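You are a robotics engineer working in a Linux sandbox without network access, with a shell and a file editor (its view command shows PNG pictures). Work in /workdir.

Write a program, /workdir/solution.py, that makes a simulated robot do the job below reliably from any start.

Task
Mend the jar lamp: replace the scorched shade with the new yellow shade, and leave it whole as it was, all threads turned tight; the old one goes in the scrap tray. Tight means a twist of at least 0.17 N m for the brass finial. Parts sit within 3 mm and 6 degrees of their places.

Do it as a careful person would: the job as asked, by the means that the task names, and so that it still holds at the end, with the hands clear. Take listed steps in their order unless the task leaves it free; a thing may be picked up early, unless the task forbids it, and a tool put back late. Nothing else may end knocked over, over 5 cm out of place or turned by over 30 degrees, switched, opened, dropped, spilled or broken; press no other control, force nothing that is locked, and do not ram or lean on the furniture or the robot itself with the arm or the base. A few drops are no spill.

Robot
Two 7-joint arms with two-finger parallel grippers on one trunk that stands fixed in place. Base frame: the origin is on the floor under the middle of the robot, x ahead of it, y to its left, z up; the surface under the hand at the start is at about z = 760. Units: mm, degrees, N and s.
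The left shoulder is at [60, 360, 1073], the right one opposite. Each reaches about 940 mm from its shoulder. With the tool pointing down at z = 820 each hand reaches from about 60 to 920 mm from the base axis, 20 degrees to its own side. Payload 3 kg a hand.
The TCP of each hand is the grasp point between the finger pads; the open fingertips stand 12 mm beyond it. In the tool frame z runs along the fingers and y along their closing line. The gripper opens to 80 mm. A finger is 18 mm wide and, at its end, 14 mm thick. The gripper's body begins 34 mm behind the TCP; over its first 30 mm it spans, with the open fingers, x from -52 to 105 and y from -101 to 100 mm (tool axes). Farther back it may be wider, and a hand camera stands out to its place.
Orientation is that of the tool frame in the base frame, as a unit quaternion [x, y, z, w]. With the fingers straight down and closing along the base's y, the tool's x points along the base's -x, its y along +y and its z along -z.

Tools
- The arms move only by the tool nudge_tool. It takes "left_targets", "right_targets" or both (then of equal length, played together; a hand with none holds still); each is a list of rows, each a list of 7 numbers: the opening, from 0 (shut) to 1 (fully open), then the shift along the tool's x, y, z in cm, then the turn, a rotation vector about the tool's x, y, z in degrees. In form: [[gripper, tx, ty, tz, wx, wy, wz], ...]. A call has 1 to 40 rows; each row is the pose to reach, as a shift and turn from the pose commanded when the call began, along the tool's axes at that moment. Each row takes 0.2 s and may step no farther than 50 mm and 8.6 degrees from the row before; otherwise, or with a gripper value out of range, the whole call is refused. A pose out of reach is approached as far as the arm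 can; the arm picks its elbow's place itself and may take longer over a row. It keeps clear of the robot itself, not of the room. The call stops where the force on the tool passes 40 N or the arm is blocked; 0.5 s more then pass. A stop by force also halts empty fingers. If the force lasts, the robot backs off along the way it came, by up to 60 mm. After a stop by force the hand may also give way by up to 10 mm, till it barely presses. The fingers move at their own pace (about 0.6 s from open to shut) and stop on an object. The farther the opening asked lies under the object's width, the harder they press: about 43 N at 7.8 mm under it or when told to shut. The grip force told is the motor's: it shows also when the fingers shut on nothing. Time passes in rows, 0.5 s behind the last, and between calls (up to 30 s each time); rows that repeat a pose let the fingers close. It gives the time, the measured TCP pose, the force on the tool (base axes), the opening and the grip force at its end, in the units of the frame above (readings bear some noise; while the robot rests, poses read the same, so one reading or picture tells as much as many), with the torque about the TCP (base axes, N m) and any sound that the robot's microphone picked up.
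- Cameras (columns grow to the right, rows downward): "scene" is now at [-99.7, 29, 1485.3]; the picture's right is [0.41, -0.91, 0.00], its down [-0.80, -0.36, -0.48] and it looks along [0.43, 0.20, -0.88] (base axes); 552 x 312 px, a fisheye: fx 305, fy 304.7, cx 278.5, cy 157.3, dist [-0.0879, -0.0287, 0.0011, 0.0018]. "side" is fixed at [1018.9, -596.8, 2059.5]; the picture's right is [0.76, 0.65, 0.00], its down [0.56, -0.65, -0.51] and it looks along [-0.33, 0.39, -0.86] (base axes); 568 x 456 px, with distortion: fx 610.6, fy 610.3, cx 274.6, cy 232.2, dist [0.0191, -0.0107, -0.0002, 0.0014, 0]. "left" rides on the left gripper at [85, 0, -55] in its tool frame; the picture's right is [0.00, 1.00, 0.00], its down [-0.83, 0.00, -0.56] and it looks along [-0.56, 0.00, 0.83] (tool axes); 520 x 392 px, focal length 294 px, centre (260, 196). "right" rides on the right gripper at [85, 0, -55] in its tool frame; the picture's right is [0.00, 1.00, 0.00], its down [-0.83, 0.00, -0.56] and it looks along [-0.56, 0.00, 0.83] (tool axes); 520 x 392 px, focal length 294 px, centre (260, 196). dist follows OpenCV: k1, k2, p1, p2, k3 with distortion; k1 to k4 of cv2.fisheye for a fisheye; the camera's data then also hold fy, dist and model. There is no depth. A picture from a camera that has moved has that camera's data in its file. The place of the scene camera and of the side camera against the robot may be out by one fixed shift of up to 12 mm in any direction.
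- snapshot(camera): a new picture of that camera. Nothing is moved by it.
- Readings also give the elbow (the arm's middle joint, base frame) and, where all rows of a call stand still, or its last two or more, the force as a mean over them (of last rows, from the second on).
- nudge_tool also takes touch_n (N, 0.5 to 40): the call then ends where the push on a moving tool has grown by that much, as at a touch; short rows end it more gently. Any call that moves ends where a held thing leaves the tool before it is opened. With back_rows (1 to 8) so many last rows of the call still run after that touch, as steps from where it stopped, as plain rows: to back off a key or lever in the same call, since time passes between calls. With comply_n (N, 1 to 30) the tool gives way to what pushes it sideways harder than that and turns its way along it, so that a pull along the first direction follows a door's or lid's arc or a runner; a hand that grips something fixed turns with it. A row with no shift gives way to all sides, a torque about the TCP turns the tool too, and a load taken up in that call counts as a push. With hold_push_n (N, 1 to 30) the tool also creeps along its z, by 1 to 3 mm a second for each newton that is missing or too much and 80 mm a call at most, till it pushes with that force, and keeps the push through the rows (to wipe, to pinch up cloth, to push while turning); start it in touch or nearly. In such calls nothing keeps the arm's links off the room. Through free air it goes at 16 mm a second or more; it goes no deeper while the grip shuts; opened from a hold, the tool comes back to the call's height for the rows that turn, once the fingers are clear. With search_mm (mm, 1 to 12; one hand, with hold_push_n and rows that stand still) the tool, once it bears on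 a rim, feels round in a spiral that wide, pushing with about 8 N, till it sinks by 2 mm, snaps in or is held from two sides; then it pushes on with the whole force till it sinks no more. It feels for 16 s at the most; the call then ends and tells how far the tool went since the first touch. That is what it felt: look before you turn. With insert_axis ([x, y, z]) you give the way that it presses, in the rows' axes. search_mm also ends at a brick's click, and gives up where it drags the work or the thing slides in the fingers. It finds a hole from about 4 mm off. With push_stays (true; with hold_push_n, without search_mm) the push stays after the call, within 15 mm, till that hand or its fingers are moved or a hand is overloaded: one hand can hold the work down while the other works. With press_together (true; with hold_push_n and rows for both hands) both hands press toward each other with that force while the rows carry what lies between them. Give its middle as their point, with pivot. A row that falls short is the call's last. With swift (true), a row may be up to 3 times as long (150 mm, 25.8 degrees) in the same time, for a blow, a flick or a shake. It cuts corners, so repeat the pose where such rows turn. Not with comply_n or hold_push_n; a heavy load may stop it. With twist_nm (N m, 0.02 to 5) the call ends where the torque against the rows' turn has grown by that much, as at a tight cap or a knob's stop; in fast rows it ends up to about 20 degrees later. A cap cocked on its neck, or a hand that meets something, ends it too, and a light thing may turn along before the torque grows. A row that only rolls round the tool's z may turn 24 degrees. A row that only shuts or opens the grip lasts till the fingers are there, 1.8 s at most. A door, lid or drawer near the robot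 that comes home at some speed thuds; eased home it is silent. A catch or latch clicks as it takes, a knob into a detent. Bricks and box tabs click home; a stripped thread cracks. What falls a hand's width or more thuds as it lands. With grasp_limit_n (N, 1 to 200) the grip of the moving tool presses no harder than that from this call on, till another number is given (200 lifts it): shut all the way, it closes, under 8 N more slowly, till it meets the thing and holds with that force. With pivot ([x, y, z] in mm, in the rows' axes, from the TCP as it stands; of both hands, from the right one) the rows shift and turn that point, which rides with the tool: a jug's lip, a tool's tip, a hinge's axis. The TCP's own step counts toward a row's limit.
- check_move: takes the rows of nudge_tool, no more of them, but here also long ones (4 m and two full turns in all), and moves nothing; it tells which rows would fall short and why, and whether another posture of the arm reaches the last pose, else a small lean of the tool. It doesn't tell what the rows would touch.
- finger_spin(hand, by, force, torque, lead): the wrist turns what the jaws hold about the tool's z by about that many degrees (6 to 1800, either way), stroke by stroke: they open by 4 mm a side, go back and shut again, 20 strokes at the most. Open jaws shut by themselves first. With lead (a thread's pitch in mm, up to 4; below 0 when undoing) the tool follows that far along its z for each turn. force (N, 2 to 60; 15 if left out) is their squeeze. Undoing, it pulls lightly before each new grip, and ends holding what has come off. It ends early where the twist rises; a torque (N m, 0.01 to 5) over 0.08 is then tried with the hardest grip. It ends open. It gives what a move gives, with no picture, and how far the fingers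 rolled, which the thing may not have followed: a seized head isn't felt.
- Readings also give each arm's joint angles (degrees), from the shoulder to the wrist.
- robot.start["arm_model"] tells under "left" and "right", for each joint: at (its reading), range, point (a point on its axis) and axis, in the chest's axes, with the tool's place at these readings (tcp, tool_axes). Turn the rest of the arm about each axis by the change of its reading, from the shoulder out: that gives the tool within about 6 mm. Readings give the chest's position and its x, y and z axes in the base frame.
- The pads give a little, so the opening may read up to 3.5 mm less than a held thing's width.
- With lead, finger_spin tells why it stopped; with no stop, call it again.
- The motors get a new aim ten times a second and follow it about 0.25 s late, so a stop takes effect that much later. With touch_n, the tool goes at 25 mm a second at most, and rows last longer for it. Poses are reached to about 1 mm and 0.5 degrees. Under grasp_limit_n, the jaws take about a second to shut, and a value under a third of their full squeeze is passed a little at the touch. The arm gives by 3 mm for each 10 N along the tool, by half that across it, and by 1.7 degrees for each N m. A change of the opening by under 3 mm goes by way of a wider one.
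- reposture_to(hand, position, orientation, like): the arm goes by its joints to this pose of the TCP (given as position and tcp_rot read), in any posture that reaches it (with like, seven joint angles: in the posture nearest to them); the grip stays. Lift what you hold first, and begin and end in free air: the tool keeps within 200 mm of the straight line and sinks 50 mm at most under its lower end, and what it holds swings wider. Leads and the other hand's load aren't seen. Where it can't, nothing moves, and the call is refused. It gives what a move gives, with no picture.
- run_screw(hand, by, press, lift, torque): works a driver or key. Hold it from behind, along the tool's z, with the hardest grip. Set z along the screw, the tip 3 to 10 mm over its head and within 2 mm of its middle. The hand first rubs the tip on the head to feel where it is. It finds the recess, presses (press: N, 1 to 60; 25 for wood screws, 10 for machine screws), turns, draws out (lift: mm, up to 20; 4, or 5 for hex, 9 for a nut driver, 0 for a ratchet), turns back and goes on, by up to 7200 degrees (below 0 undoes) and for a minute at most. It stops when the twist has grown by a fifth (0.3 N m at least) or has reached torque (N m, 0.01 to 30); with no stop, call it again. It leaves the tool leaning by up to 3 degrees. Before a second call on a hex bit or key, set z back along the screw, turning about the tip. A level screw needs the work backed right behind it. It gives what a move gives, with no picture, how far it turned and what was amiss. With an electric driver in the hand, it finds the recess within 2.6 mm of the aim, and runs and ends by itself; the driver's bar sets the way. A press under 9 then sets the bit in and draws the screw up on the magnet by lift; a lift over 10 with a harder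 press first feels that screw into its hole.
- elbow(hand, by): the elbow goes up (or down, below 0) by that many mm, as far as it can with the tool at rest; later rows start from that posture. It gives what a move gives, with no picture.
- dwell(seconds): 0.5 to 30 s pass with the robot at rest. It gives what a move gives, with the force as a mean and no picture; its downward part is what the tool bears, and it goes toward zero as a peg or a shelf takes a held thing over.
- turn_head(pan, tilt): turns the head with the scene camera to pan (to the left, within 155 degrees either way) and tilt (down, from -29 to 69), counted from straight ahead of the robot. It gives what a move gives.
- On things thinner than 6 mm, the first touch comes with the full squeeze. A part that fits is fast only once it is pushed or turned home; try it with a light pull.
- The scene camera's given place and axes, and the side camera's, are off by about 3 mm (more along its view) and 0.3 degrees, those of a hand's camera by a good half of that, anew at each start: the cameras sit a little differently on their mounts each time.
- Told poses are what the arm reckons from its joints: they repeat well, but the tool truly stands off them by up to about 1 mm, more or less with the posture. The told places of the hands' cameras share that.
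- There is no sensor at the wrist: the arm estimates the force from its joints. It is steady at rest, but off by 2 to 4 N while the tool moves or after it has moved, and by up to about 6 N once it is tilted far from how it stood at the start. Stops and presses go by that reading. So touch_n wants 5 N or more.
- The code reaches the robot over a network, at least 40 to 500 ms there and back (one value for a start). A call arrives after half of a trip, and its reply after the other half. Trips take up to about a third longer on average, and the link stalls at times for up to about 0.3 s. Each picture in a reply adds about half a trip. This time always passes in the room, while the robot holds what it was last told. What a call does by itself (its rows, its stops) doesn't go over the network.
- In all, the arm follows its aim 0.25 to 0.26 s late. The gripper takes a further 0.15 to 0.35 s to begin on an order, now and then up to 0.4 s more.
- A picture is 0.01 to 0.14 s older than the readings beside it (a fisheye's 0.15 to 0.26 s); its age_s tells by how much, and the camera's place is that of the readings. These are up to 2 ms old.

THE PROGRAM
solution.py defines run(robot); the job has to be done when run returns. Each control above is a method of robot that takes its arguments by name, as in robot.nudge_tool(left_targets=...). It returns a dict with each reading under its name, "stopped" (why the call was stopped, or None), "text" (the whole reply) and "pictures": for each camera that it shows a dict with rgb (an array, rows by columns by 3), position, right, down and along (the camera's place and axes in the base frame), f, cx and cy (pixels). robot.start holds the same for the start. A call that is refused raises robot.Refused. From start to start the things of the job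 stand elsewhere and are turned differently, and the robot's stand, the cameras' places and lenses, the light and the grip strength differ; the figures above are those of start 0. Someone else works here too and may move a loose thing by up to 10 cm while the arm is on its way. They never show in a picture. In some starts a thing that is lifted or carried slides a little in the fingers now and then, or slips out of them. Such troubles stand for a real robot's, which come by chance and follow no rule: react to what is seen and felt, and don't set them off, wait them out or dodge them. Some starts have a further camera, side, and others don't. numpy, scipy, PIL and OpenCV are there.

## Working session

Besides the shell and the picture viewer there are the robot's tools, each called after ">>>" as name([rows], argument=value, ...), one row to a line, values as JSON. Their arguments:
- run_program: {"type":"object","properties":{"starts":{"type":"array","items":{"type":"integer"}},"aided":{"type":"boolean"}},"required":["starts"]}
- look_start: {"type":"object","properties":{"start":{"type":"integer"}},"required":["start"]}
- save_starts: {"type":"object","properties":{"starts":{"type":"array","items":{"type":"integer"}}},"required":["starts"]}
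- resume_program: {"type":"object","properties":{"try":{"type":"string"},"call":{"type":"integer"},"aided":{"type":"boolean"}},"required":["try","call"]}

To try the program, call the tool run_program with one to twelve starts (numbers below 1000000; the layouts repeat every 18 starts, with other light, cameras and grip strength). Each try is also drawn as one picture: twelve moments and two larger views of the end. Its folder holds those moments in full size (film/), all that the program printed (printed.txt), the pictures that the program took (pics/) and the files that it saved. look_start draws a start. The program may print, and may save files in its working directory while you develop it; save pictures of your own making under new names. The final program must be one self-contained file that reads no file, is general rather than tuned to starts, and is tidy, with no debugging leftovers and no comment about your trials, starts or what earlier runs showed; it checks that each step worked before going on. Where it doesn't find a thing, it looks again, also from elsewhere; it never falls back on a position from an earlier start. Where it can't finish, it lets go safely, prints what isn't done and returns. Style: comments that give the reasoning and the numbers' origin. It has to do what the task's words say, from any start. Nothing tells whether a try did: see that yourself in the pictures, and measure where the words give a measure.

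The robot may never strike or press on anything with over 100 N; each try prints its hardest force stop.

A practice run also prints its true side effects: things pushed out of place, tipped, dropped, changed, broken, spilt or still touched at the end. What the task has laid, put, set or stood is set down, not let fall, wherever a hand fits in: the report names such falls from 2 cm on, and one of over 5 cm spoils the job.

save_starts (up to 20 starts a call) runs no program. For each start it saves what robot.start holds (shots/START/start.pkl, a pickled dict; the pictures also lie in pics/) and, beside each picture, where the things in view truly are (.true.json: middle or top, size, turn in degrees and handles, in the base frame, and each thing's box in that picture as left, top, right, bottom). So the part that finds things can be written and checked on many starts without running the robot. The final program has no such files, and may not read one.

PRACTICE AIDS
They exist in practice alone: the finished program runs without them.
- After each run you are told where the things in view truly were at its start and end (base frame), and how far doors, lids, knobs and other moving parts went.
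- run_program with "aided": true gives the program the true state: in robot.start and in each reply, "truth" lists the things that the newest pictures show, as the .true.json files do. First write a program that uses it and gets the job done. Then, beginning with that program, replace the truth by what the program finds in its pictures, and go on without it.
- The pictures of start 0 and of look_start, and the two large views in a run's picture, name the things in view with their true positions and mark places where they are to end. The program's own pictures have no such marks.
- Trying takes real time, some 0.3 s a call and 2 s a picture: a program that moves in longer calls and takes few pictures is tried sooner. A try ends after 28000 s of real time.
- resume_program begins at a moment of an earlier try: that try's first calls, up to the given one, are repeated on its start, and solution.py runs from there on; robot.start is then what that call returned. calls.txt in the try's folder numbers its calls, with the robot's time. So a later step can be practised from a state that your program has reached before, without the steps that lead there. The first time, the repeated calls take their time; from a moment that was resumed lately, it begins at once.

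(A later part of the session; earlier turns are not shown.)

```bash
cd /workdir && awk '/>> fasten_finial/{f=1} f' runs/019_start10/log.txt | cut -c1-230 | head -150
```

```text
[ 268.0] >> fasten_finial
[ 268.0] >> inspect left yellow shade
[ 268.9] #198 l 1 rows (0.3,-0.0,0.1,0.0,-0.3,-0.3,0.0)  -> (761.0,18.4,993.9) yaw -154.8 tilt 0.1 F (1.4,-1.3,-0.1) Tz 0.04 w 23.7 0.1 j7 -128.2 
[ 269.9] #200 snapshot left view 36
[ 269.9] >> spot_shade  yellow shade
[ 269.9]     settle_shade 0.79 (760.5,17.9,934.3) yaw -154.7 tilt 0.2 (0.1s)
[ 269.9]     finial_gap None (0.0s)
[ 269.9] >> fetch_finial left
[ 269.9] >> inspect_finial left
[ 271.0] #201 l 1 rows (0.3,-0.0,0.0,-2.1,0.0,0.0,0.0)  -> (760.8,18.6,1015.0) yaw -154.8 tilt 0.1 F (1.9,1.4,-1.5) Tz -0.04 w 23.7 0.0 j7 -128.2 
[ 273.6] #202 l 6 rows (0.3,-9.5,-19.0,-0.0,0.1,0.0,0.0)  -> (594.5,149.2,1014.9) yaw -154.9 tilt 0.1 F (1.6,-0.6,-1.0) Tz -0.15 w 23.7 0.0 j7 -133.0 
[ 275.3] #203 l 2 rows (0.3,-0.0,-0.1,6.0,0.1,0.0,-0.1)  -> (593.2,150.2,955.2) yaw -154.9 tilt 0.2 F (1.1,2.2,0.2) Tz -0.04 w 23.7 0.1 j7 -132.8 
[ 276.3] #205 snapshot left view 37
[ 276.3] >> spot_finial  
[ 276.3]     find_finial 0.70 (565.6,135.3,760.0) yaw 1.5 tilt 0.0 | 0.49 (581.2,132.5,772.0) yaw 163.1 tilt 90.0 | 0.47 (580.2,139.2,772.0) yaw -168.2 tilt 90.0 (1.3s)
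[ 276.3] >> pick_finial left
[ 278.6] #206 l 1 rows (0.5,0.0,0.0,0.0,0.0,0.0,0.0)  -> (593.1,150.2,955.0) yaw -154.9 tilt 0.1 F (0.8,1.3,0.5) Tz -0.06 w 39.7 0.0 j7 -132.8 
[ 279.8] #207 l 3 rows (0.5,-0.0,0.0,-6.0,0.0,0.0,0.0)  -> (593.6,150.5,1015.2) yaw -154.8 tilt 0.1 F (1.2,1.0,-1.8) Tz 0.13 w 39.7 0.1 j7 -133.0 
[ 280.7] #208 l 2 rows (0.5,-3.2,0.2,0.0,0.1,0.0,-10.9)  -> (565.5,135.0,1015.6) yaw -143.8 tilt 0.2 F (3.0,-0.1,-0.3) Tz 0.0 w 39.7 0.2 j7 -119.6 
[ 282.2] #209 l 5 rows (0.5,0.1,0.0,19.6,-0.1,0.2,0.2)  -> (565.8,135.0,819.8) yaw -143.7 tilt 0.2 F (1.8,0.2,0.5) Tz 0.03 w 39.7 0.0 j7 -118.5 
[ 283.3] #211 snapshot left view 38
[ 283.3]     settle_finial 0.69 (565.0,135.9,760.0) yaw -1.5 tilt 0.0 (0.0s)
[ 284.1] #212 l 1 rows (0.5,-0.0,-0.1,0.6,-0.1,-0.1,0.2)  -> (565.6,136.1,814.3) yaw -144.3 tilt 0.2 F (1.7,-0.3,1.1) Tz -0.01 w 39.7 0.1 j7 -118.9 
[ 286.1] #213 l 7 rows (0.5,-0.1,-0.0,3.0,-0.1,-0.1,-0.3) {'touch_n': 6.0} -> (564.7,136.0,784.0) yaw -143.8 tilt 0.3 F (2.0,0.0,-0.1) Tz 0.0 w 39.7 0.0 j7 -118.1 
[ 287.2] #214 l 1 rows (0.0,0.0,0.0,0.0,0.0,0.0,0.0)  -> (564.6,135.7,783.8) yaw -143.8 tilt 0.1 F (1.4,0.2,-0.7) Tz 0.02 w 23.8 43.7 j7 -118.4 
[ 287.2]       TRUTH brass finial ([564.0, 136.0, 778.0], 147.0, 0)
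[ 288.6] #215 l 4 rows (0.0,0.0,0.0,-3.0,0.0,0.0,0.0)  -> (564.7,136.0,813.3) yaw -143.8 tilt 0.1 F (1.1,1.2,-1.9) Tz -0.03 w 23.8 44.7 j7 -119.6 
[ 288.6]       TRUTH brass finial ([565.0, 136.0, 807.0], 147.0, 0)
[ 288.6] >> set_finial_on_stud left
[ 290.9] #216 l 9 rows (0.0,-0.0,-0.0,-20.2,0.0,0.0,0.0)  -> (564.0,136.4,1014.6) yaw -143.8 tilt 0.1 F (1.7,1.1,-2.6) Tz -0.09 w 23.8 44.0 j7 -119.8 
[ 290.9]       TRUTH brass finial ([564.0, 136.0, 1009.0], 147.0, 0)
[ 295.9] #217 l 22 rows (0.0,7.0,16.6,-0.1,-0.3,0.1,-163.2)  -> (718.7,42.1,1016.1) yaw 19.0 tilt 0.3 F (0.9,0.8,-1.6) Tz -0.02 w 23.8 43.9 j7 40.3 
[ 295.9]       TRUTH brass finial ([719.0, 42.0, 1010.0], -50.0, 0)
[ 297.7] #218 l 6 rows (0.0,-3.2,-3.6,0.1,-0.1,0.3,-45.0)  -> (760.6,19.3,1014.3) yaw 64.1 tilt 0.3 F (2.5,-0.3,-3.0) Tz 0.06 w 23.8 43.6 j7 84.9 
[ 297.7]       TRUTH brass finial ([761.0, 20.0, 1008.0], -5.0, 0)
[ 298.5] #219 l 1 rows (0.0,0.1,-0.1,2.0,0.1,-0.2,0.1)  -> (760.7,18.5,995.5) yaw 64.0 tilt 0.1 F (1.8,0.6,-0.6) Tz 0.03 w 23.8 43.8 j7 84.7 
[ 298.5]       TRUTH brass finial ([761.0, 19.0, 989.0], -5.0, 0)
[ 299.5] #221 snapshot left view 39
[ 299.5]     settle_shade 0.77 (760.1,18.2,935.3) yaw -154.6 tilt 0.0 (0.1s)
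[ 299.5]     settle_finial 0.78 (760.6,18.6,971.9) yaw -150.7 tilt 1.0 (0.0s)
[ 300.6] #222 l 2 rows (0.0,0.1,0.1,2.8,0.8,-0.6,0.0)  -> (760.4,18.1,966.9) yaw 64.0 tilt 0.9 F (0.4,0.4,-1.2) Tz -0.17 w 23.8 44.0 j7 84.4 
[ 300.6]       TRUTH brass finial ([761.0, 18.0, 961.0], -5.0, 1)
[ 302.5] #223 l 8 rows (0.0,0.1,0.1,1.5,0.2,0.2,0.0) {'touch_n': 6.0} -> (759.6,17.8,956.7) yaw 64.0 tilt 0.7 F (4.6,-1.3,0.5) Tz -0.17 w 23.8 44.4 j7 84.3 ["stopped in row 7 (left hand): the force on the tool changed by as much a
[ 302.5]       TRUTH blue jar lamp ([760.0, 18.0, 850.0], -116.0, 0)
[ 302.5]       TRUTH brass finial ([760.0, 18.0, 950.0], -5.0, 0)
[ 303.8] #224 l 3 rows (0.0,-0.0,-0.0,0.5,0.4,0.1,0.0) {'touch_n': 6.0} -> (759.4,18.0,956.7) yaw 64.0 tilt 0.7 F (4.8,-1.6,2.0) Tz -0.18 w 23.8 44.4 j7 84.2 ["stopped in row 3 (left hand): the force on the tool changed by as much
[ 303.8]       TRUTH yellow shade ([760.0, 19.0, 890.0], 115.0, 0)
[ 303.8]       TRUTH brass finial ([760.0, 18.0, 951.0], -5.0, 0)
[ 303.8] >> grip_head left yellow shade 
[ 305.0] #225 l 1 rows (0.5,0.0,0.0,0.0,0.0,0.0,0.0)  -> (760.1,17.9,956.9) yaw 64.0 tilt 1.2 F (1.5,0.0,0.2) Tz -0.01 w 39.8 0.2 j7 84.1 
[ 305.0]       TRUTH blue jar lamp ([760.0, 18.0, 849.0], -116.0, 0)
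[ 305.0]       TRUTH brass finial ([760.0, 18.0, 950.0], -5.0, 0)
[ 305.9] #226 l 2 rows (0.5,0.0,0.0,-1.1,0.0,0.0,0.1)  -> (760.3,17.5,968.1) yaw 64.0 tilt 1.2 F (1.7,0.9,0.3) Tz -0.01 w 39.8 0.1 j7 84.3 
[ 305.9] >> watch_lamp left yellow shade
[ 306.9] #228 snapshot left view 40
[ 306.9]     settle_shade 0.79 (760.7,18.1,935.5) yaw -154.9 tilt 0.0 (0.1s)
[ 306.9]     finial_gap 6.13 (0.0s)
[ 307.9] #229 l 1 rows (0.5,-0.1,0.0,1.1,-1.1,0.5,0.0)  -> (759.9,17.6,957.5) yaw 63.9 tilt 0.2 F (1.7,1.5,-0.9) Tz -0.06 w 39.8 0.1 j7 84.3 
[ 308.7] #230 l 1 rows (0.5,-0.1,-0.0,0.0,-0.1,0.2,-0.1)  -> (761.2,18.9,955.7) yaw 64.0 tilt 0.5 F (2.6,0.7,-1.2) Tz -0.05 w 39.8 0.1 j7 84.0 
[ 309.4] #231 l 1 rows (0.5,0.1,0.0,-0.1,0.2,-0.4,0.0)  -> (760.9,18.4,956.9) yaw 64.0 tilt 0.4 F (0.9,-0.4,-1.6) Tz 0.13 w 39.8 0.0 j7 84.3 
[ 310.6] #232 l 1 rows (0.0,0.0,0.0,0.0,0.0,0.0,0.0)  -> (760.4,18.5,957.4) yaw 64.0 tilt 0.2 F (-0.2,0.4,-0.9) Tz 0.07 w 23.8 43.1 j7 84.3 
[ 310.6]       TRUTH blue jar lamp ([760.0, 18.0, 850.0], -116.0, 0)
[ 310.6]       TRUTH yellow shade ([761.0, 18.0, 890.0], 115.0, 0)
[ 314.5] #233 l 12 rows (0.0,0.0,0.0,0.0,0.0,0.0,270.0) {'hold_push_n': 8, 'twist_nm': 0.17} -> (760.5,17.9,956.8) yaw 154.1 tilt 0.3 F (-2.2,2.3,6.4) Tz -0.04 w 23.8 43.9 j7 -172.4 
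[ 314.5]       TRUTH blue jar lamp ([760.0, 18.0, 850.0], -117.0, 0)
[ 314.5]       TRUTH brass finial ([761.0, 18.0, 950.0], 85.0, 0)
[ 314.5] >> grip_head left yellow shade 
[ 316.3] #234 l 1 rows (0.5,0.0,0.0,0.0,0.0,0.0,0.0)  -> (760.1,18.0,956.5) yaw 154.0 tilt 0.3 F (1.1,1.3,-0.9) Tz -0.08 w 39.8 0.1 j7 -172.4 
[ 316.3]       TRUTH blue jar lamp ([760.0, 18.0, 849.0], -117.0, 0)
[ 316.3]       TRUTH brass finial ([760.0, 18.0, 950.0], 85.0, 0)
[ 319.4] #235 l 13 rows (0.5,0.0,0.0,-1.1,0.0,0.0,-270.0)  -> (761.0,17.6,962.9) yaw 64.6 tilt 0.2 F (1.8,1.0,-1.3) Tz 0.01 w 39.8 0.0 j7 86.2 
[ 319.4] >> watch_lamp left yellow shade
[ 320.4] #237 snapshot left view 41
[ 320.4]     settle_shade 0.77 (760.8,18.2,935.1) yaw -155.2 tilt 0.0 (0.1s)
[ 320.4]     finial_gap 5.46 (0.0s)
[ 321.4] #238 l 1 rows (0.5,-0.0,0.0,0.7,-0.1,0.1,0.1)  -> (760.1,17.9,956.0) yaw 64.1 tilt 0.2 F (0.4,2.0,0.6) Tz -0.01 w 39.8 0.0 j7 85.6 
[ 322.1] #239 l 1 rows (0.5,-0.1,-0.1,0.0,-0.2,0.0,0.1)  -> (761.2,18.0,956.5) yaw 64.1 tilt 0.1 F (-0.3,0.2,0.2) Tz 0.06 w 39.8 0.0 j7 85.6 
[ 323.3] #240 l 1 rows (0.0,0.0,0.0,0.0,0.0,0.0,0.0)  -> (760.9,18.2,956.3) yaw 64.1 tilt 0.1 F (-1.3,1.4,-0.4) Tz -0.1 w 23.8 43.4 j7 85.6 
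[ 323.3]       TRUTH blue jar lamp ([760.0, 18.0, 850.0], -117.0, 0)
[ 323.3]       TRUTH yellow shade ([762.0, 18.0, 890.0], 115.0, 0)
[ 323.3]       TRUTH brass finial ([761.0, 18.0, 950.0], 85.0, 0)
[ 327.1] #241 l 12 rows (0.0,0.0,0.0,0.0,0.0,0.0,270.0) {'hold_push_n': 8, 'twist_nm': 0.17} -> (760.4,18.1,955.5) yaw 154.0 tilt 0.2 F (-2.6,1.4,6.2) Tz -0.04 w 23.8 44.0 j7 -171.8 
[ 327.1]       TRUTH blue jar lamp ([761.0, 18.0, 850.0], -117.0, 0)
[ 327.1]       TRUTH brass finial ([761.0, 18.0, 949.0], 176.0, 0)
[ 327.1] >> grip_head left yellow shade 
[ 329.1] #242 l 1 rows (0.5,0.0,0.0,0.0,0.0,0.0,0.0)  -> (760.2,18.1,955.5) yaw 153.9 tilt 0.2 F (1.4,0.5,-2.1) Tz -0.11 w 39.8 0.0 j7 -171.8 
[ 329.1]       TRUTH blue jar lamp ([760.0, 18.0, 849.0], -117.0, 0)
[ 329.1]       TRUTH yellow shade ([761.0, 18.0, 890.0], 115.0, 0)
[ 329.1]       TRUTH brass finial ([760.0, 18.0, 949.0], 176.0, 0)
[ 332.2] #243 l 13 rows (0.5,0.0,0.0,-1.1,0.0,0.0,-270.1)  -> (761.4,18.6,961.3) yaw 64.5 tilt 0.1 F (2.5,0.8,0.0) Tz -0.15 w 39.8 0.0 j7 86.8 
[ 332.2] >> watch_lamp left yellow shade
[ 333.2] #245 snapshot left view 42
[ 333.2]     settle_shade 0.73 (761.3,18.4,935.0) yaw -154.7 tilt 0.0 (0.1s)
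[ 333.2]     finial_gap 4.70 (0.0s)
[ 334.2] #246 l 1 rows (0.5,0.0,-0.0,0.6,0.0,0.0,-0.2)  -> (761.5,18.5,955.0) yaw 63.9 tilt 0.2 F (2.6,0.1,0.9) Tz -0.06 w 39.8 0.0 j7 86.2 
[ 335.4] #247 l 1 rows (0.0,0.0,0.0,0.0,0.0,0.0,0.0)  -> (761.1,18.6,955.0) yaw 64.4 tilt 0.1 F (0.1,1.2,1.1) Tz 0.03 w 23.8 43.8 j7 86.6 
[ 335.4]       TRUTH blue jar lamp ([761.0, 18.0, 850.0], -117.0, 0)
[ 335.4]       TRUTH yellow shade ([762.0, 18.0, 890.0], 115.0, 0)
[ 335.4]       TRUTH brass finial ([761.0, 18.0, 949.0], 176.0, 0)
[ 339.1] #248 l 12 rows (0.0,0.0,0.0,0.0,0.0,0.0,270.0) {'hold_push_n': 8, 'twist_nm': 0.17} -> (761.1,18.0,954.5) yaw 154.0 tilt 0.2 F (-2.0,3.4,8.1) Tz 0.0 w 23.8 44.0 j7 -171.3 
[ 339.1]       TRUTH brass finial ([761.0, 18.0, 948.0], -95.0, 0)
[ 339.1] >> grip_head left yellow shade 
[ 341.1] #249 l 1 rows (0.5,0.0,0.0,0.0,0.0,0.0,0.0)  -> (760.6,17.9,954.4) yaw 153.8 tilt 0.2 F (1.6,1.2,0.4) Tz -0.05 w 39.8 0.1 j7 -171.4 
[ 341.1]       TRUTH blue jar lamp ([761.0, 18.0, 849.0], -117.0, 0)
[ 344.3] #250 l 13 rows (0.5,0.0,0.0,-1.1,0.0,0.0,-270.2)  -> (761.2,18.4,959.8) yaw 65.1 tilt 0.1 F (2.6,0.2,-1.1) Tz -0.02 w 39.8 0.1 j7 87.7 
[ 344.3] >> watch_lamp left yellow shade
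[ 345.3] #252 snapshot left view 43
[ 345.3]     settle_shade 0.76 (761.6,18.3,935.5) yaw -155.6 tilt 0.0 (0.1s)
[ 345.3]     finial_gap 3.93 (0.0s)
[ 346.3] #253 l 1 rows (0.5,-0.0,-0.0,0.5,-0.2,-0.1,0.5)  -> (761.5,18.3,955.1) yaw 64.0 tilt 0.5 F (2.9,-0.5,0.6) Tz -0.07 w 39.8 0.1 j7 86.9 
[ 347.4] #254 l 1 rows (0.0,0.0,0.0,0.0,0.0,0.0,0.0)  -> (761.4,18.8,954.7) yaw 64.0 tilt 0.5 F (0.6,1.3,-0.6) Tz 0.09 w 23.8 43.5 j7 86.9 
[ 347.4]       TRUTH blue jar lamp ([761.0, 18.0, 850.0], -117.0, 0)
[ 351.2] #255 l 12 rows (0.0,0.0,0.0,0.0,0.0,0.0,270.0) {'hold_push_n': 8, 'twist_nm': 0.17} -> (761.0,18.3,954.1) yaw 153.7 tilt 0.2 F (-2.0,1.8,8.6) Tz -0.08 w 23.8 44.2 j7 -171.4 
[ 351.2]       TRUTH yellow shade ([763.0, 18.0, 890.0], 114.0, 0)
[ 351.2]       TRUTH brass finial ([762.0, 18.0, 948.0], -5.0, 0)
[ 351.2] >> grip_head left yellow shade 
[ 353.0] #256 l 1 rows (0.5,0.0,0.0,0.0,0.0,0.0,0.0)  -> (760.7,18.4,954.1) yaw 153.7 tilt 0.3 F (1.8,0.5,-0.9) Tz 0.04 w 39.8 0.0 j7 -171.4 
[ 353.0]       TRUTH blue jar lamp ([761.0, 18.0, 849.0], -117.0, 0)
[ 353.0]       TRUTH yellow shade ([761.0, 18.0, 890.0], 114.0, 0)
[ 353.0]       TRUTH brass finial ([761.0, 18.0, 947.0], -5.0, 0)
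[ 356.1] #257 l 13 rows (0.5,0.0,0.0,-1.1,0.0,0.0,-270.4)  -> (760.9,18.8,959.4) yaw 64.6 tilt 0.2 F (2.0,1.1,-0.2) Tz -0.11 w 39.8 0.1 j7 87.6 
[ 356.1] >> watch_lamp left yellow shade
[ 357.2] #259 snapshot left view 44
[ 357.2]     settle_shade 0.75 (761.6,18.4,935.2) yaw -155.1 tilt 0.0 (0.1s)
[ 357.2]     finial_gap 3.31 (0.0s)
[ 358.2] #260 l 1 rows (0.5,0.0,-0.1,0.6,0.2,-0.0,0.1)  -> (761.4,17.1,953.6) yaw 64.1 tilt 0.2 F (1.2,1.9,1.2) Tz -0.01 w 39.8 0.0 j7 87.1 
[ 358.9] #261 l 1 rows (0.5,-0.1,0.0,-0.0,0.2,-0.0,0.1)  -> (761.8,19.5,953.3) yaw 64.1 tilt 0.2 F (1.5,1.5,0.3) Tz 0.03 w 39.8 0.1 j7 87.0 
[ 359.7] #262 l 1 rows (0.5,0.1,-0.0,-0.1,0.2,-0.0,0.1)  -> (761.8,18.3,954.1) yaw 64.2 tilt 0.4 F (1.1,1.6,-0.9) Tz -0.02 w 39.8 0.1 j7 87.1 
[ 360.8] #263 l 1 rows (0.0,0.0,0.0,0.0,0.0,0.0,0.0)  -> (761.4,18.4,954.1) yaw 64.2 tilt 0.4 F (-0.9,2.7,-1.1) Tz -0.08 w 23.8 43.5 j7 87.1 
[ 360.8]       TRUTH blue jar lamp ([761.0, 18.0, 850.0], -117.0, 0)
[ 360.8]       TRUTH yellow shade ([762.0, 18.0, 890.0], 114.0, 0)
[ 360.8]       TRUTH brass finial ([761.0, 18.0, 948.0], -5.0, 0)
[ 364.6] #264 l 12 rows (0.0,0.0,0.0,0.0,0.0,0.0,270.0) {'hold_push_n': 8, 'twist_nm': 0.17} -> (761.7,18.2,953.3) yaw 154.2 tilt 0.4 F (-2.2,3.5,7.2) Tz 0.08 w 23.8 43.9 j7 -170.4 
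[ 364.6]       TRUTH blue jar lamp ([761.0, 18.0, 850.0], -118.0, 0)
[ 364.6]       TRUTH yellow shade ([763.0, 18.0, 890.0], 114.0, 0)
[ 364.6]       TRUTH brass finial ([762.0, 18.0, 947.0], 85.0, 0)
[ 364.6] >> grip_head left yellow shade 
[ 366.6] #265 l 1 rows (0.5,0.0,0.0,0.0,0.0,0.0,0.0)  -> (761.2,18.4,953.1) yaw 154.2 tilt 0.5 F (2.8,0.8,-0.7) Tz 0.03 w 39.8 0.1 j7 -170.3 
[ 366.6]       TRUTH blue jar lamp ([761.0, 18.0, 849.0], -118.0, 0)
[ 366.6]       TRUTH yellow shade ([762.0, 19.0, 890.0], 114.0, 0)
[ 366.6]       TRUTH brass finial ([761.0, 18.0, 947.0], 85.0, 0)
[ 369.7] #266 l 13 rows (0.5,0.0,0.0,-1.1,0.0,0.0,-269.8)  -> (762.1,17.7,959.4) yaw 64.2 tilt 0.2 F (2.2,1.2,-2.3) Tz -0.07 w 39.8 0.0 j7 87.5 
[ 369.7] >> watch_lamp left yellow shade
[ 370.8] #268 snapshot left view 45
[ 370.8]     settle_shade 0.75 (762.1,18.2,935.1) yaw -156.5 tilt 0.0 (0.1s)
[ 370.8]     finial_gap 2.62 (0.0s)
[ 371.7] #269 l 1 rows (0.5,-0.0,0.0,0.6,-0.1,0.2,-0.3)  -> (761.4,18.4,952.1) yaw 64.2 tilt 0.2 F (2.5,0.3,1.4) Tz -0.06 w 39.8 0.1 j7 87.4 
[ 372.4] #270 l 1 rows (0.5,-0.0,-0.1,-0.1,-0.1,0.2,0.1)  -> (762.5,17.9,953.6) yaw 64.2 tilt 0.2 F (1.9,0.6,-0.9) Tz -0.15 w 39.8 0.1 j7 87.4 
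[ 373.6] #271 l 1 rows (0.0,0.0,0.0,0.0,0.0,0.0,0.0)  -> (762.2,18.2,953.5) yaw 64.2 tilt 0.4 F (0.7,2.7,-0.2) Tz 0.12 w 23.8 44.2 j7 87.2 
[ 373.6]       TRUTH blue jar lamp ([762.0, 18.0, 850.0], -118.0, 0)
```

```bash
cd /workdir && awk '/>> fasten_finial/{f=1} f' runs/019_start10/log.txt | cut -c1-250 | sed -n 150,330p | grep -v "snapshot\|>> watch\|>> grip_head\|TRUTH yellow" | sed 's/stopped in row/SIR/' | cut -c1-220
```

```text
[ 373.6]       TRUTH blue jar lamp ([762.0, 18.0, 850.0], -118.0, 0)
[ 373.6]       TRUTH brass finial ([762.0, 18.0, 947.0], 85.0, 0)
[ 377.4] #272 l 12 rows (0.0,0.0,0.0,0.0,0.0,0.0,270.0) {'hold_push_n': 8, 'twist_nm': 0.17} -> (762.0,18.3,952.7) yaw 153.9 tilt 0.0 F (-1.9,1.8,6.9) Tz -0.07 w 23.8 43.8 j7 -170.9 
[ 377.4]       TRUTH brass finial ([762.0, 18.0, 946.0], 175.0, 0)
[ 379.2] #273 l 1 rows (0.5,0.0,0.0,0.0,0.0,0.0,0.0)  -> (761.8,18.4,952.7) yaw 154.0 tilt 0.1 F (3.4,0.9,0.3) Tz 0.07 w 39.8 0.0 j7 -170.7 
[ 379.2]       TRUTH blue jar lamp ([762.0, 19.0, 849.0], -118.0, 0)
[ 379.2]       TRUTH brass finial ([762.0, 19.0, 946.0], 175.0, 0)
[ 382.5] #274 l 13 rows (0.5,0.0,0.0,-1.1,0.0,0.0,-270.1)  -> (762.5,18.4,958.7) yaw 64.2 tilt 0.2 F (1.4,1.1,-1.3) Tz -0.15 w 39.8 0.0 j7 87.4 
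[ 383.5]     settle_shade 0.75 (762.6,18.4,935.4) yaw -156.8 tilt 0.0 (0.1s)
[ 383.5]     finial_gap 2.00 (0.0s)
[ 384.5] #277 l 1 rows (0.5,0.0,-0.0,0.6,-0.2,-0.1,-0.1)  -> (762.4,18.6,951.9) yaw 64.0 tilt 0.4 F (1.9,0.6,-0.1) Tz -0.02 w 39.8 0.0 j7 87.2 
[ 385.2] #278 l 1 rows (0.5,0.0,-0.0,-0.1,0.3,-0.2,-0.1)  -> (762.3,17.6,953.3) yaw 64.0 tilt 0.5 F (2.9,1.4,-0.4) Tz -0.16 w 39.8 0.0 j7 87.4 
[ 386.0] #279 l 1 rows (0.5,-0.1,0.0,0.1,-0.1,0.4,-0.1)  -> (762.7,18.0,953.4) yaw 64.0 tilt 0.2 F (2.4,-0.4,-0.2) Tz -0.16 w 39.8 0.1 j7 87.2 
[ 387.3] #280 l 1 rows (0.0,0.0,0.0,0.0,0.0,0.0,0.0)  -> (762.6,18.7,953.1) yaw 64.1 tilt 0.4 F (-0.2,1.8,-1.4) Tz 0.0 w 23.8 43.7 j7 87.2 
[ 387.3]       TRUTH blue jar lamp ([762.0, 18.0, 850.0], -118.0, 0)
[ 387.3]       TRUTH brass finial ([762.0, 18.0, 946.0], 175.0, 0)
[ 391.1] #281 l 12 rows (0.0,0.0,0.0,0.0,0.0,0.0,270.0) {'hold_push_n': 8, 'twist_nm': 0.17} -> (762.7,18.9,952.6) yaw 154.2 tilt 0.3 F (-3.1,2.1,8.0) Tz -0.04 w 23.8 43.8 j7 -170.8 
[ 391.1]       TRUTH blue jar lamp ([763.0, 19.0, 850.0], -118.0, 0)
[ 391.1]       TRUTH brass finial ([763.0, 19.0, 945.0], -94.0, 0)
[ 393.3] #282 l 1 rows (0.5,0.0,0.0,0.0,0.0,0.0,0.0)  -> (762.2,18.7,952.2) yaw 154.3 tilt 0.1 F (1.6,1.7,-0.5) Tz -0.22 w 39.8 0.0 j7 -170.5 
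[ 393.3]       TRUTH blue jar lamp ([762.0, 18.0, 849.0], -118.0, 0)
[ 393.3]       TRUTH brass finial ([762.0, 18.0, 945.0], -94.0, 0)
[ 396.4] #283 l 13 rows (0.5,0.0,0.0,-1.1,0.0,0.0,-269.7)  -> (763.2,18.4,958.3) yaw 64.6 tilt 0.1 F (2.2,1.0,-1.1) Tz 0.05 w 39.8 0.0 j7 87.7 
[ 397.5]     settle_shade 0.76 (763.1,17.9,935.0) yaw -156.9 tilt 0.1 (0.1s)
[ 397.5]     finial_gap 1.43 (0.0s)
[ 398.4] #286 l 1 rows (0.5,0.0,0.0,0.6,-0.1,-0.1,0.1)  -> (763.2,18.2,951.9) yaw 64.1 tilt 0.0 F (1.3,0.4,0.9) Tz 0.03 w 39.8 0.0 j7 87.3 
[ 399.6] #287 l 1 rows (0.0,0.0,0.0,0.0,0.0,0.0,0.0)  -> (762.8,18.4,952.1) yaw 64.1 tilt 0.1 F (-0.5,0.2,-0.1) Tz 0.08 w 23.8 43.5 j7 87.2 
[ 399.6]       TRUTH blue jar lamp ([762.0, 18.0, 850.0], -118.0, 0)
[ 399.6]       TRUTH brass finial ([763.0, 18.0, 945.0], -94.0, 0)
[ 408.0] #288 l 39 rows (0.0,0.0,0.0,0.0,0.0,0.0,270.0) {'hold_push_n': 8, 'twist_nm': 0.17} -> (762.2,18.3,951.3) yaw 154.0 tilt 0.1 F (-1.1,4.4,7.2) Tz -0.16 w 23.8 44.1 j7 -170.7 
[ 408.0]       TRUTH brass finial ([762.0, 18.0, 944.0], -4.0, 0)
[ 409.6] #289 l 1 rows (0.5,0.0,0.0,0.0,0.0,0.0,0.0)  -> (762.1,18.4,951.3) yaw 154.0 tilt 0.0 F (2.4,1.6,0.2) Tz -0.15 w 39.8 0.0 j7 -170.7 
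[ 409.6]       TRUTH blue jar lamp ([762.0, 18.0, 849.0], -118.0, 0)
[ 412.8] #290 l 13 rows (0.5,0.0,0.0,-1.1,0.0,0.0,-270.1)  -> (762.5,17.4,957.6) yaw 64.3 tilt 0.2 F (2.8,1.4,-0.9) Tz 0.02 w 39.8 0.0 j7 87.5 
[ 413.9]     settle_shade 0.72 (763.4,17.8,935.4) yaw -156.3 tilt 0.1 (0.1s)
[ 413.9]     finial_gap 0.75 (0.0s)
[ 414.8] #293 l 1 rows (0.5,-0.0,-0.1,0.6,0.0,-0.3,-0.0)  -> (763.6,17.3,951.1) yaw 64.0 tilt 0.3 F (2.2,0.2,0.2) Tz 0.0 w 39.8 0.2 j7 87.5 
[ 415.9] #294 l 1 rows (0.0,0.0,0.0,0.0,0.0,0.0,0.0)  -> (763.5,18.7,951.0) yaw 64.0 tilt 0.3 F (0.2,1.0,-0.5) Tz -0.04 w 23.8 43.6 j7 87.4 
[ 415.9]       TRUTH blue jar lamp ([763.0, 18.0, 850.0], -118.0, 0)
[ 415.9]       TRUTH brass finial ([763.0, 18.0, 945.0], -4.0, 0)
[ 417.9] #295 l 39 rows (0.0,0.0,0.0,0.0,0.0,0.0,270.0) {'hold_push_n': 8, 'twist_nm': 0.17} -> (765.2,18.0,951.1) yaw 37.2 tilt 0.1 F (2.8,1.0,-1.1) Tz -0.27 w 23.8 44.4 j7 61.7 ['SIR 5 (left hand): the torque grew by t
[ 417.9]       TRUTH blue jar lamp ([765.0, 18.0, 849.0], -125.0, 0)
[ 417.9]       TRUTH brass finial ([765.0, 18.0, 944.0], -30.0, 0)
[ 417.9] >> tighten left
[ 419.1] #296 l 1 rows (0.5,0.0,0.0,0.0,0.0,0.0,0.0)  -> (765.2,18.0,951.1) yaw 37.7 tilt 0.1 F (2.3,1.5,-0.9) Tz -0.04 w 39.8 0.0 j7 62.2 
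[ 419.1]       TRUTH brass finial ([765.0, 18.0, 944.0], -29.0, 0)
[ 420.4] #297 l 4 rows (0.5,0.0,0.0,-1.1,0.0,0.0,48.6)  -> (765.2,18.0,961.4) yaw -11.1 tilt 0.3 F (2.2,-0.3,-0.1) Tz -0.1 w 39.8 0.0 j7 15.5 
[ 421.4]     settle_shade 0.80 (765.7,17.1,935.0) yaw -163.4 tilt 0.1 (0.1s)
[ 421.4]     finial_gap -0.23 (0.0s)
[ 422.4] #300 l 1 rows (0.5,-0.1,-0.1,1.1,-0.1,0.2,-0.1)  -> (765.9,17.2,950.7) yaw -11.0 tilt 0.1 F (2.2,1.1,0.5) Tz 0.05 w 39.8 0.1 j7 15.7 
[ 423.6] #301 l 1 rows (0.0,0.0,0.0,0.0,0.0,0.0,0.0)  -> (765.9,17.2,950.3) yaw -11.0 tilt 0.0 F (1.8,2.1,1.5) Tz 0.13 w 24.0 43.7 j7 15.7 
[ 425.1] #302 dwell F (1.6,2.2,1.4) T (-0.05,0.21,0.13)
[ 426.4] #303 l 4 rows (0.0,0.0,0.0,0.0,0.0,0.0,0.0) {'hold_push_n': 18.31, 'push_stays': True} -> (765.9,17.2,950.3) yaw -11.0 tilt 0.3 F (-2.5,4.5,19.0) Tz 0.08 w 24.0 44.0 j7 15.7 
[ 427.4] #304 l 2 rows (0.0,0.0,0.0,0.0,0.0,0.0,4.0) {'hold_push_n': 18.31, 'push_stays': True} -> (766.5,17.8,950.5) yaw -14.2 tilt 0.3 F (0.1,3.6,16.9) Tz 0.05 w 24.0 44.3 j7 12.4 
[ 427.4]       TRUTH blue jar lamp ([765.0, 18.0, 849.0], -126.0, 0)
[ 427.4]       TRUTH brass finial ([765.0, 18.0, 944.0], -33.0, 0)
[ 428.9] #305 dwell F (-1.1,5.9,18.1) T (-0.05,0.19,-0.01)
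[ 428.9]       TRUTH blue jar lamp ([765.0, 18.0, 850.0], -126.0, 0)
[ 430.0] #306 l 2 rows (0.0,0.0,0.0,0.0,0.0,0.0,4.0) {'hold_push_n': 18.31, 'push_stays': True} -> (767.0,17.6,949.9) yaw -18.6 tilt 0.6 F (2.6,1.9,16.8) Tz 0.13 w 24.0 43.8 j7 8.5 
[ 430.0]       TRUTH blue jar lamp ([766.0, 18.0, 849.0], -127.0, 0)
[ 430.0]       TRUTH brass finial ([766.0, 18.0, 944.0], -34.0, 0)
[ 431.5] #307 dwell F (0.4,4.1,18.7) T (0.03,0.04,-0.07)
[ 432.4] #308 l 2 rows (0.0,0.0,0.0,0.0,0.0,0.0,4.0) {'hold_push_n': 18.31, 'push_stays': True} -> (766.9,17.6,949.4) yaw -22.4 tilt 0.6 F (2.4,2.8,16.8) Tz 0.09 w 23.8 43.8 j7 4.9 
[ 432.4]       TRUTH brass finial ([766.0, 18.0, 944.0], -35.0, 0)
[ 434.0] #309 dwell F (1.9,2.7,17.6) T (-0.06,0.32,-0.01)
[ 435.0] #310 l 2 rows (0.0,0.0,0.0,0.0,0.0,0.0,4.0) {'hold_push_n': 18.31, 'push_stays': True} -> (767.0,17.5,949.0) yaw -26.4 tilt 0.7 F (1.4,0.3,17.7) Tz 0.26 w 23.7 44.0 j7 0.9 
[ 436.5] #311 dwell F (2.0,0.8,18.0) T (0.14,0.10,0.14)
[ 436.5]       TRUTH brass finial ([766.0, 18.0, 944.0], -36.0, 0)
[ 437.4] #312 l 2 rows (0.0,0.0,0.0,0.0,0.0,0.0,4.0) {'hold_push_n': 18.31, 'push_stays': True} -> (767.0,17.4,948.9) yaw -30.0 tilt 0.5 F (-2.8,1.8,18.0) Tz 0.3 w 23.8 44.3 j7 -2.6 
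[ 437.4]       TRUTH brass finial ([766.0, 18.0, 944.0], -38.0, 0)
[ 439.0] #313 dwell F (0.9,0.6,18.0) T (0.09,0.11,0.16)
[ 439.9] #314 l 2 rows (0.0,0.0,0.0,0.0,0.0,0.0,4.0) {'hold_push_n': 18.31, 'push_stays': True} -> (766.9,17.3,948.8) yaw -34.2 tilt 0.6 F (0.9,0.0,16.7) Tz 0.41 w 23.8 43.7 j7 -6.4 
[ 439.9]       TRUTH brass finial ([766.0, 18.0, 944.0], -40.0, 0)
[ 441.5] #315 dwell F (-0.3,1.0,18.2) T (0.09,0.02,0.22)
[ 441.5]       TRUTH brass finial ([766.0, 18.0, 944.0], -41.0, 0)
[ 442.4] #316 l 2 rows (0.0,0.0,0.0,0.0,0.0,0.0,4.0) {'hold_push_n': 18.31, 'push_stays': True} -> (766.9,17.2,948.5) yaw -38.2 tilt 0.6 F (0.7,1.3,17.9) Tz 0.33 w 23.8 44.1 j7 -10.3 
[ 442.4]       TRUTH brass finial ([766.0, 18.0, 944.0], -42.0, 0)
[ 444.0] #317 dwell F (0.5,1.7,18.2) T (0.06,-0.04,0.17)
[ 444.0]       TRUTH brass finial ([766.0, 18.0, 944.0], -43.0, 0)
[ 445.0] #318 l 2 rows (0.0,0.0,0.0,0.0,0.0,0.0,4.0) {'hold_push_n': 18.31, 'push_stays': True} -> (767.4,17.1,948.1) yaw -42.6 tilt 0.5 F (1.8,3.6,17.3) Tz 0.31 w 23.8 43.4 j7 -14.5 
[ 445.0]       TRUTH blue jar lamp ([766.0, 18.0, 849.0], -128.0, 0)
[ 446.6] #319 dwell F (2.4,3.2,17.4) T (0.05,0.20,0.25)
[ 447.5] #320 l 2 rows (0.0,0.0,0.0,0.0,0.0,0.0,4.0) {'hold_push_n': 18.31, 'push_stays': True} -> (767.3,17.1,947.7) yaw -46.2 tilt 0.6 F (0.3,0.9,18.0) Tz 0.24 w 23.8 44.5 j7 -17.9 
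[ 447.5]       TRUTH brass finial ([766.0, 18.0, 944.0], -44.0, 0)
[ 449.1] #321 dwell F (0.5,1.0,17.9) T (0.11,0.11,0.02)
[ 450.0] #322 l 2 rows (0.0,0.0,0.0,0.0,0.0,0.0,4.0) {'hold_push_n': 18.31, 'push_stays': True} -> (767.0,17.1,947.3) yaw -50.4 tilt 0.5 F (-0.5,3.1,17.5) Tz 0.19 w 23.8 44.0 j7 -21.9 
[ 451.5] #323 dwell F (-1.1,3.5,17.3) T (-0.03,0.17,0.04)
[ 452.5] #324 l 2 rows (0.0,0.0,0.0,0.0,0.0,0.0,4.0) {'hold_push_n': 18.31, 'push_stays': True} -> (767.0,17.0,946.9) yaw -54.3 tilt 0.5 F (2.4,3.4,18.4) Tz 0.29 w 23.8 43.8 j7 -25.5 
[ 454.0] #325 dwell F (3.2,3.1,17.5) T (-0.19,0.34,0.21)
[ 454.0]       TRUTH brass finial ([766.0, 18.0, 944.0], -45.0, 0)
[ 455.0] #326 l 2 rows (0.0,0.0,0.0,0.0,0.0,0.0,4.0) {'hold_push_n': 18.31, 'push_stays': True} -> (767.1,16.9,946.5) yaw -58.2 tilt 0.7 F (1.4,2.8,19.0) Tz 0.37 w 23.8 43.9 j7 -29.3 
[ 456.5] #327 dwell F (1.2,2.7,18.3) T (-0.04,0.23,0.04)
[ 457.5] #328 l 2 rows (0.0,0.0,0.0,0.0,0.0,0.0,4.0) {'hold_push_n': 18.31, 'push_stays': True} -> (767.3,16.8,946.2) yaw -62.1 tilt 0.4 F (-3.3,3.2,18.2) Tz 0.12 w 23.8 44.6 j7 -33.0 
[ 457.5]       TRUTH blue jar lamp ([766.0, 18.0, 850.0], -128.0, 0)
[ 457.5]       TRUTH brass finial ([766.0, 18.0, 944.0], -46.0, 0)
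[ 459.0] #329 dwell F (1.3,2.7,17.6) T (-0.05,0.21,-0.12)
[ 459.0]       TRUTH blue jar lamp ([766.0, 18.0, 849.0], -129.0, 0)
[ 459.9] #330 l 2 rows (0.0,0.0,0.0,0.0,0.0,0.0,4.0) {'hold_push_n': 18.31, 'push_stays': True} -> (766.9,16.9,945.9) yaw -66.0 tilt 0.6 F (3.5,3.8,17.2) Tz 0.42 w 23.8 44.0 j7 -36.7 
[ 461.5] #331 dwell F (2.3,5.3,17.1) T (-0.27,0.38,0.04)
[ 462.4] #332 l 2 rows (0.0,0.0,0.0,0.0,0.0,0.0,4.0) {'hold_push_n': 18.31, 'push_stays': True} -> (766.8,16.8,945.5) yaw -70.4 tilt 0.7 F (1.8,3.2,17.1) Tz 0.2 w 23.8 44.5 j7 -40.8 
[ 462.4]       TRUTH brass finial ([766.0, 18.0, 944.0], -47.0, 0)
[ 464.0] #333 dwell F (1.6,3.1,16.8) T (-0.09,0.26,0.18)
[ 464.9] #334 l 2 rows (0.0,0.0,0.0,0.0,0.0,0.0,4.0) {'hold_push_n': 18.31, 'push_stays': True} -> (767.0,16.6,945.0) yaw -74.1 tilt 0.5 F (-1.4,3.4,18.2) Tz 0.32 w 23.8 43.4 j7 -44.4 
[ 464.9]       TRUTH blue jar lamp ([766.0, 18.0, 850.0], -129.0, 0)
[ 466.5] #335 dwell F (3.6,2.3,16.7) T (0.05,0.36,0.22)
[ 466.5]       TRUTH blue jar lamp ([766.0, 18.0, 849.0], -129.0, 0)
[ 467.4] #336 l 2 rows (0.0,0.0,0.0,0.0,0.0,0.0,4.0) {'hold_push_n': 18.31, 'push_stays': True} -> (766.9,16.5,944.7) yaw -78.1 tilt 0.4 F (2.0,1.3,17.2) Tz 0.33 w 23.8 43.7 j7 -48.2 
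[ 467.4]       TRUTH brass finial ([766.0, 18.0, 944.0], -48.0, 0)
[ 469.0] #337 dwell F (0.6,2.6,17.9) T (-0.03,0.43,0.18)
[ 469.9] #338 l 2 rows (0.0,0.0,0.0,0.0,0.0,0.0,4.0) {'hold_push_n': 18.31, 'push_stays': True} -> (766.9,16.4,944.4) yaw -81.9 tilt 0.5 F (-0.3,1.4,18.2) Tz 0.36 w 24.0 43.9 j7 -51.9 
[ 471.5] #339 dwell F (-0.9,1.8,18.1) T (-0.13,0.34,0.19)
[ 471.5]       TRUTH brass finial ([766.0, 18.0, 944.0], -49.0, 0)
[ 472.4] #340 l 2 rows (0.0,0.0,0.0,0.0,0.0,0.0,4.0) {'hold_push_n': 18.31, 'push_stays': True} -> (766.8,16.2,944.1) yaw -86.0 tilt 0.7 F (-2.2,2.2,18.2) Tz 0.34 w 24.0 44.4 j7 -55.8 
[ 474.0] #341 dwell F (-2.0,2.3,18.0) T (-0.03,0.26,0.21)
[ 474.0]       TRUTH blue jar lamp ([767.0, 18.0, 849.0], -129.0, 0)
[ 474.0]       TRUTH brass finial ([767.0, 18.0, 944.0], -49.0, 0)
[ 474.9] #342 l 2 rows (0.0,0.0,0.0,0.0,0.0,0.0,4.0) {'hold_push_n': 18.31, 'push_stays': True} -> (766.7,15.9,943.9) yaw -90.2 tilt 0.6 F (-0.4,1.0,18.7) Tz 0.27 w 23.8 43.8 j7 -59.7 
[ 474.9]       TRUTH brass finial ([767.0, 18.0, 944.0], -50.0, 0)
[ 476.4] #343 dwell F (-1.2,1.9,19.2) T (0.05,0.17,0.13)
[ 477.6] #344 l 1 rows (0.5,0.0,0.0,0.0,0.0,0.0,0.0)  -> (767.2,16.2,942.5) yaw -91.0 tilt 0.2 F (6.5,-1.0,15.9) Tz -0.05 w 39.4 0.0 j7 -60.7 
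[ 477.6]       TRUTH blue jar lamp ([764.0, 18.0, 851.0], -129.0, 2)
[ 477.6]       TRUTH brass finial ([761.0, 19.0, 946.0], -50.0, 2)
[ 482.3] #345 l 21 rows (0.5,0.1,-0.1,-3.8,-0.2,0.3,-155.1)  -> (764.5,17.6,969.3) yaw 64.3 tilt 0.4 F (3.1,1.7,-1.5) Tz -0.04 w 39.8 0.1 j7 87.8 
[ 482.3]       TRUTH blue jar lamp ([759.0, 1.0, 849.0], -89.0, 0)
[ 482.3]       TRUTH brass finial ([759.0, 1.0, 944.0], -10.0, 0)
[ 483.4]     settle_shade 0.37 (763.5,11.8,928.1) yaw -121.6 tilt 0.1 (0.1s)
[ 483.4]     finial_gap -2.13 (0.0s)
[ 483.4] !! watch_lamp Setback the lamp is not as it was a moment ago
[ 483.4] !! grip_head Setback the lamp is not as it was a moment ago
[ 483.4] !! fasten_finial Setback the lamp is not as it was a moment ago
[ 483.4] >> put_down
[ 484.9] #348 l 4 rows (0.5,0.0,0.0,-4.6,0.0,0.0,0.0)  -> (763.9,18.2,1015.1) yaw 64.0 tilt 0.4 F (1.4,0.0,-1.8) Tz -0.06 w 39.8 0.1 j7 87.9 
[ 484.9] >> fasten_finial
[ 484.9] >> inspect left yellow shade
[ 485.8] #349 l 1 rows (0.5,0.0,-0.2,2.0,0.4,-0.0,-0.0)  -> (765.6,16.6,994.8) yaw 64.0 tilt 0.1 F (1.8,0.0,-1.2) Tz 0.1 w 39.8 0.0 j7 87.9 
[ 486.9] >> spot_shade  yellow shade
[ 486.9]     settle_shade 0.25 (764.6,13.1,927.5) yaw -161.9 tilt 2.2 (0.1s)
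[ 486.9]     find_shades 0.83 (760.2,1.1,935.2) yaw -7.8 tilt 0.0 | 0.05 (896.0,-3.3,938.9) yaw 2.9 tilt 0.0 | 0.03 (771.8,-24.4,929.4) yaw -45.5 tilt 0.0 (0.6s)
[ 486.9]     finial_gap -0.81 (0.0s)
[ 488.6] #352 l 1 rows (0.5,1.6,-0.2,1.4,-0.1,0.1,1.2)  -> (760.9,1.1,980.7) yaw 62.9 tilt 0.1 F (2.7,0.7,0.3) Tz 0.02 w 39.8 0.1 j7 88.1 
[ 489.7]     settle_shade 0.82 (760.3,0.8,935.2) yaw -7.9 tilt 0.0 (0.1s)
```

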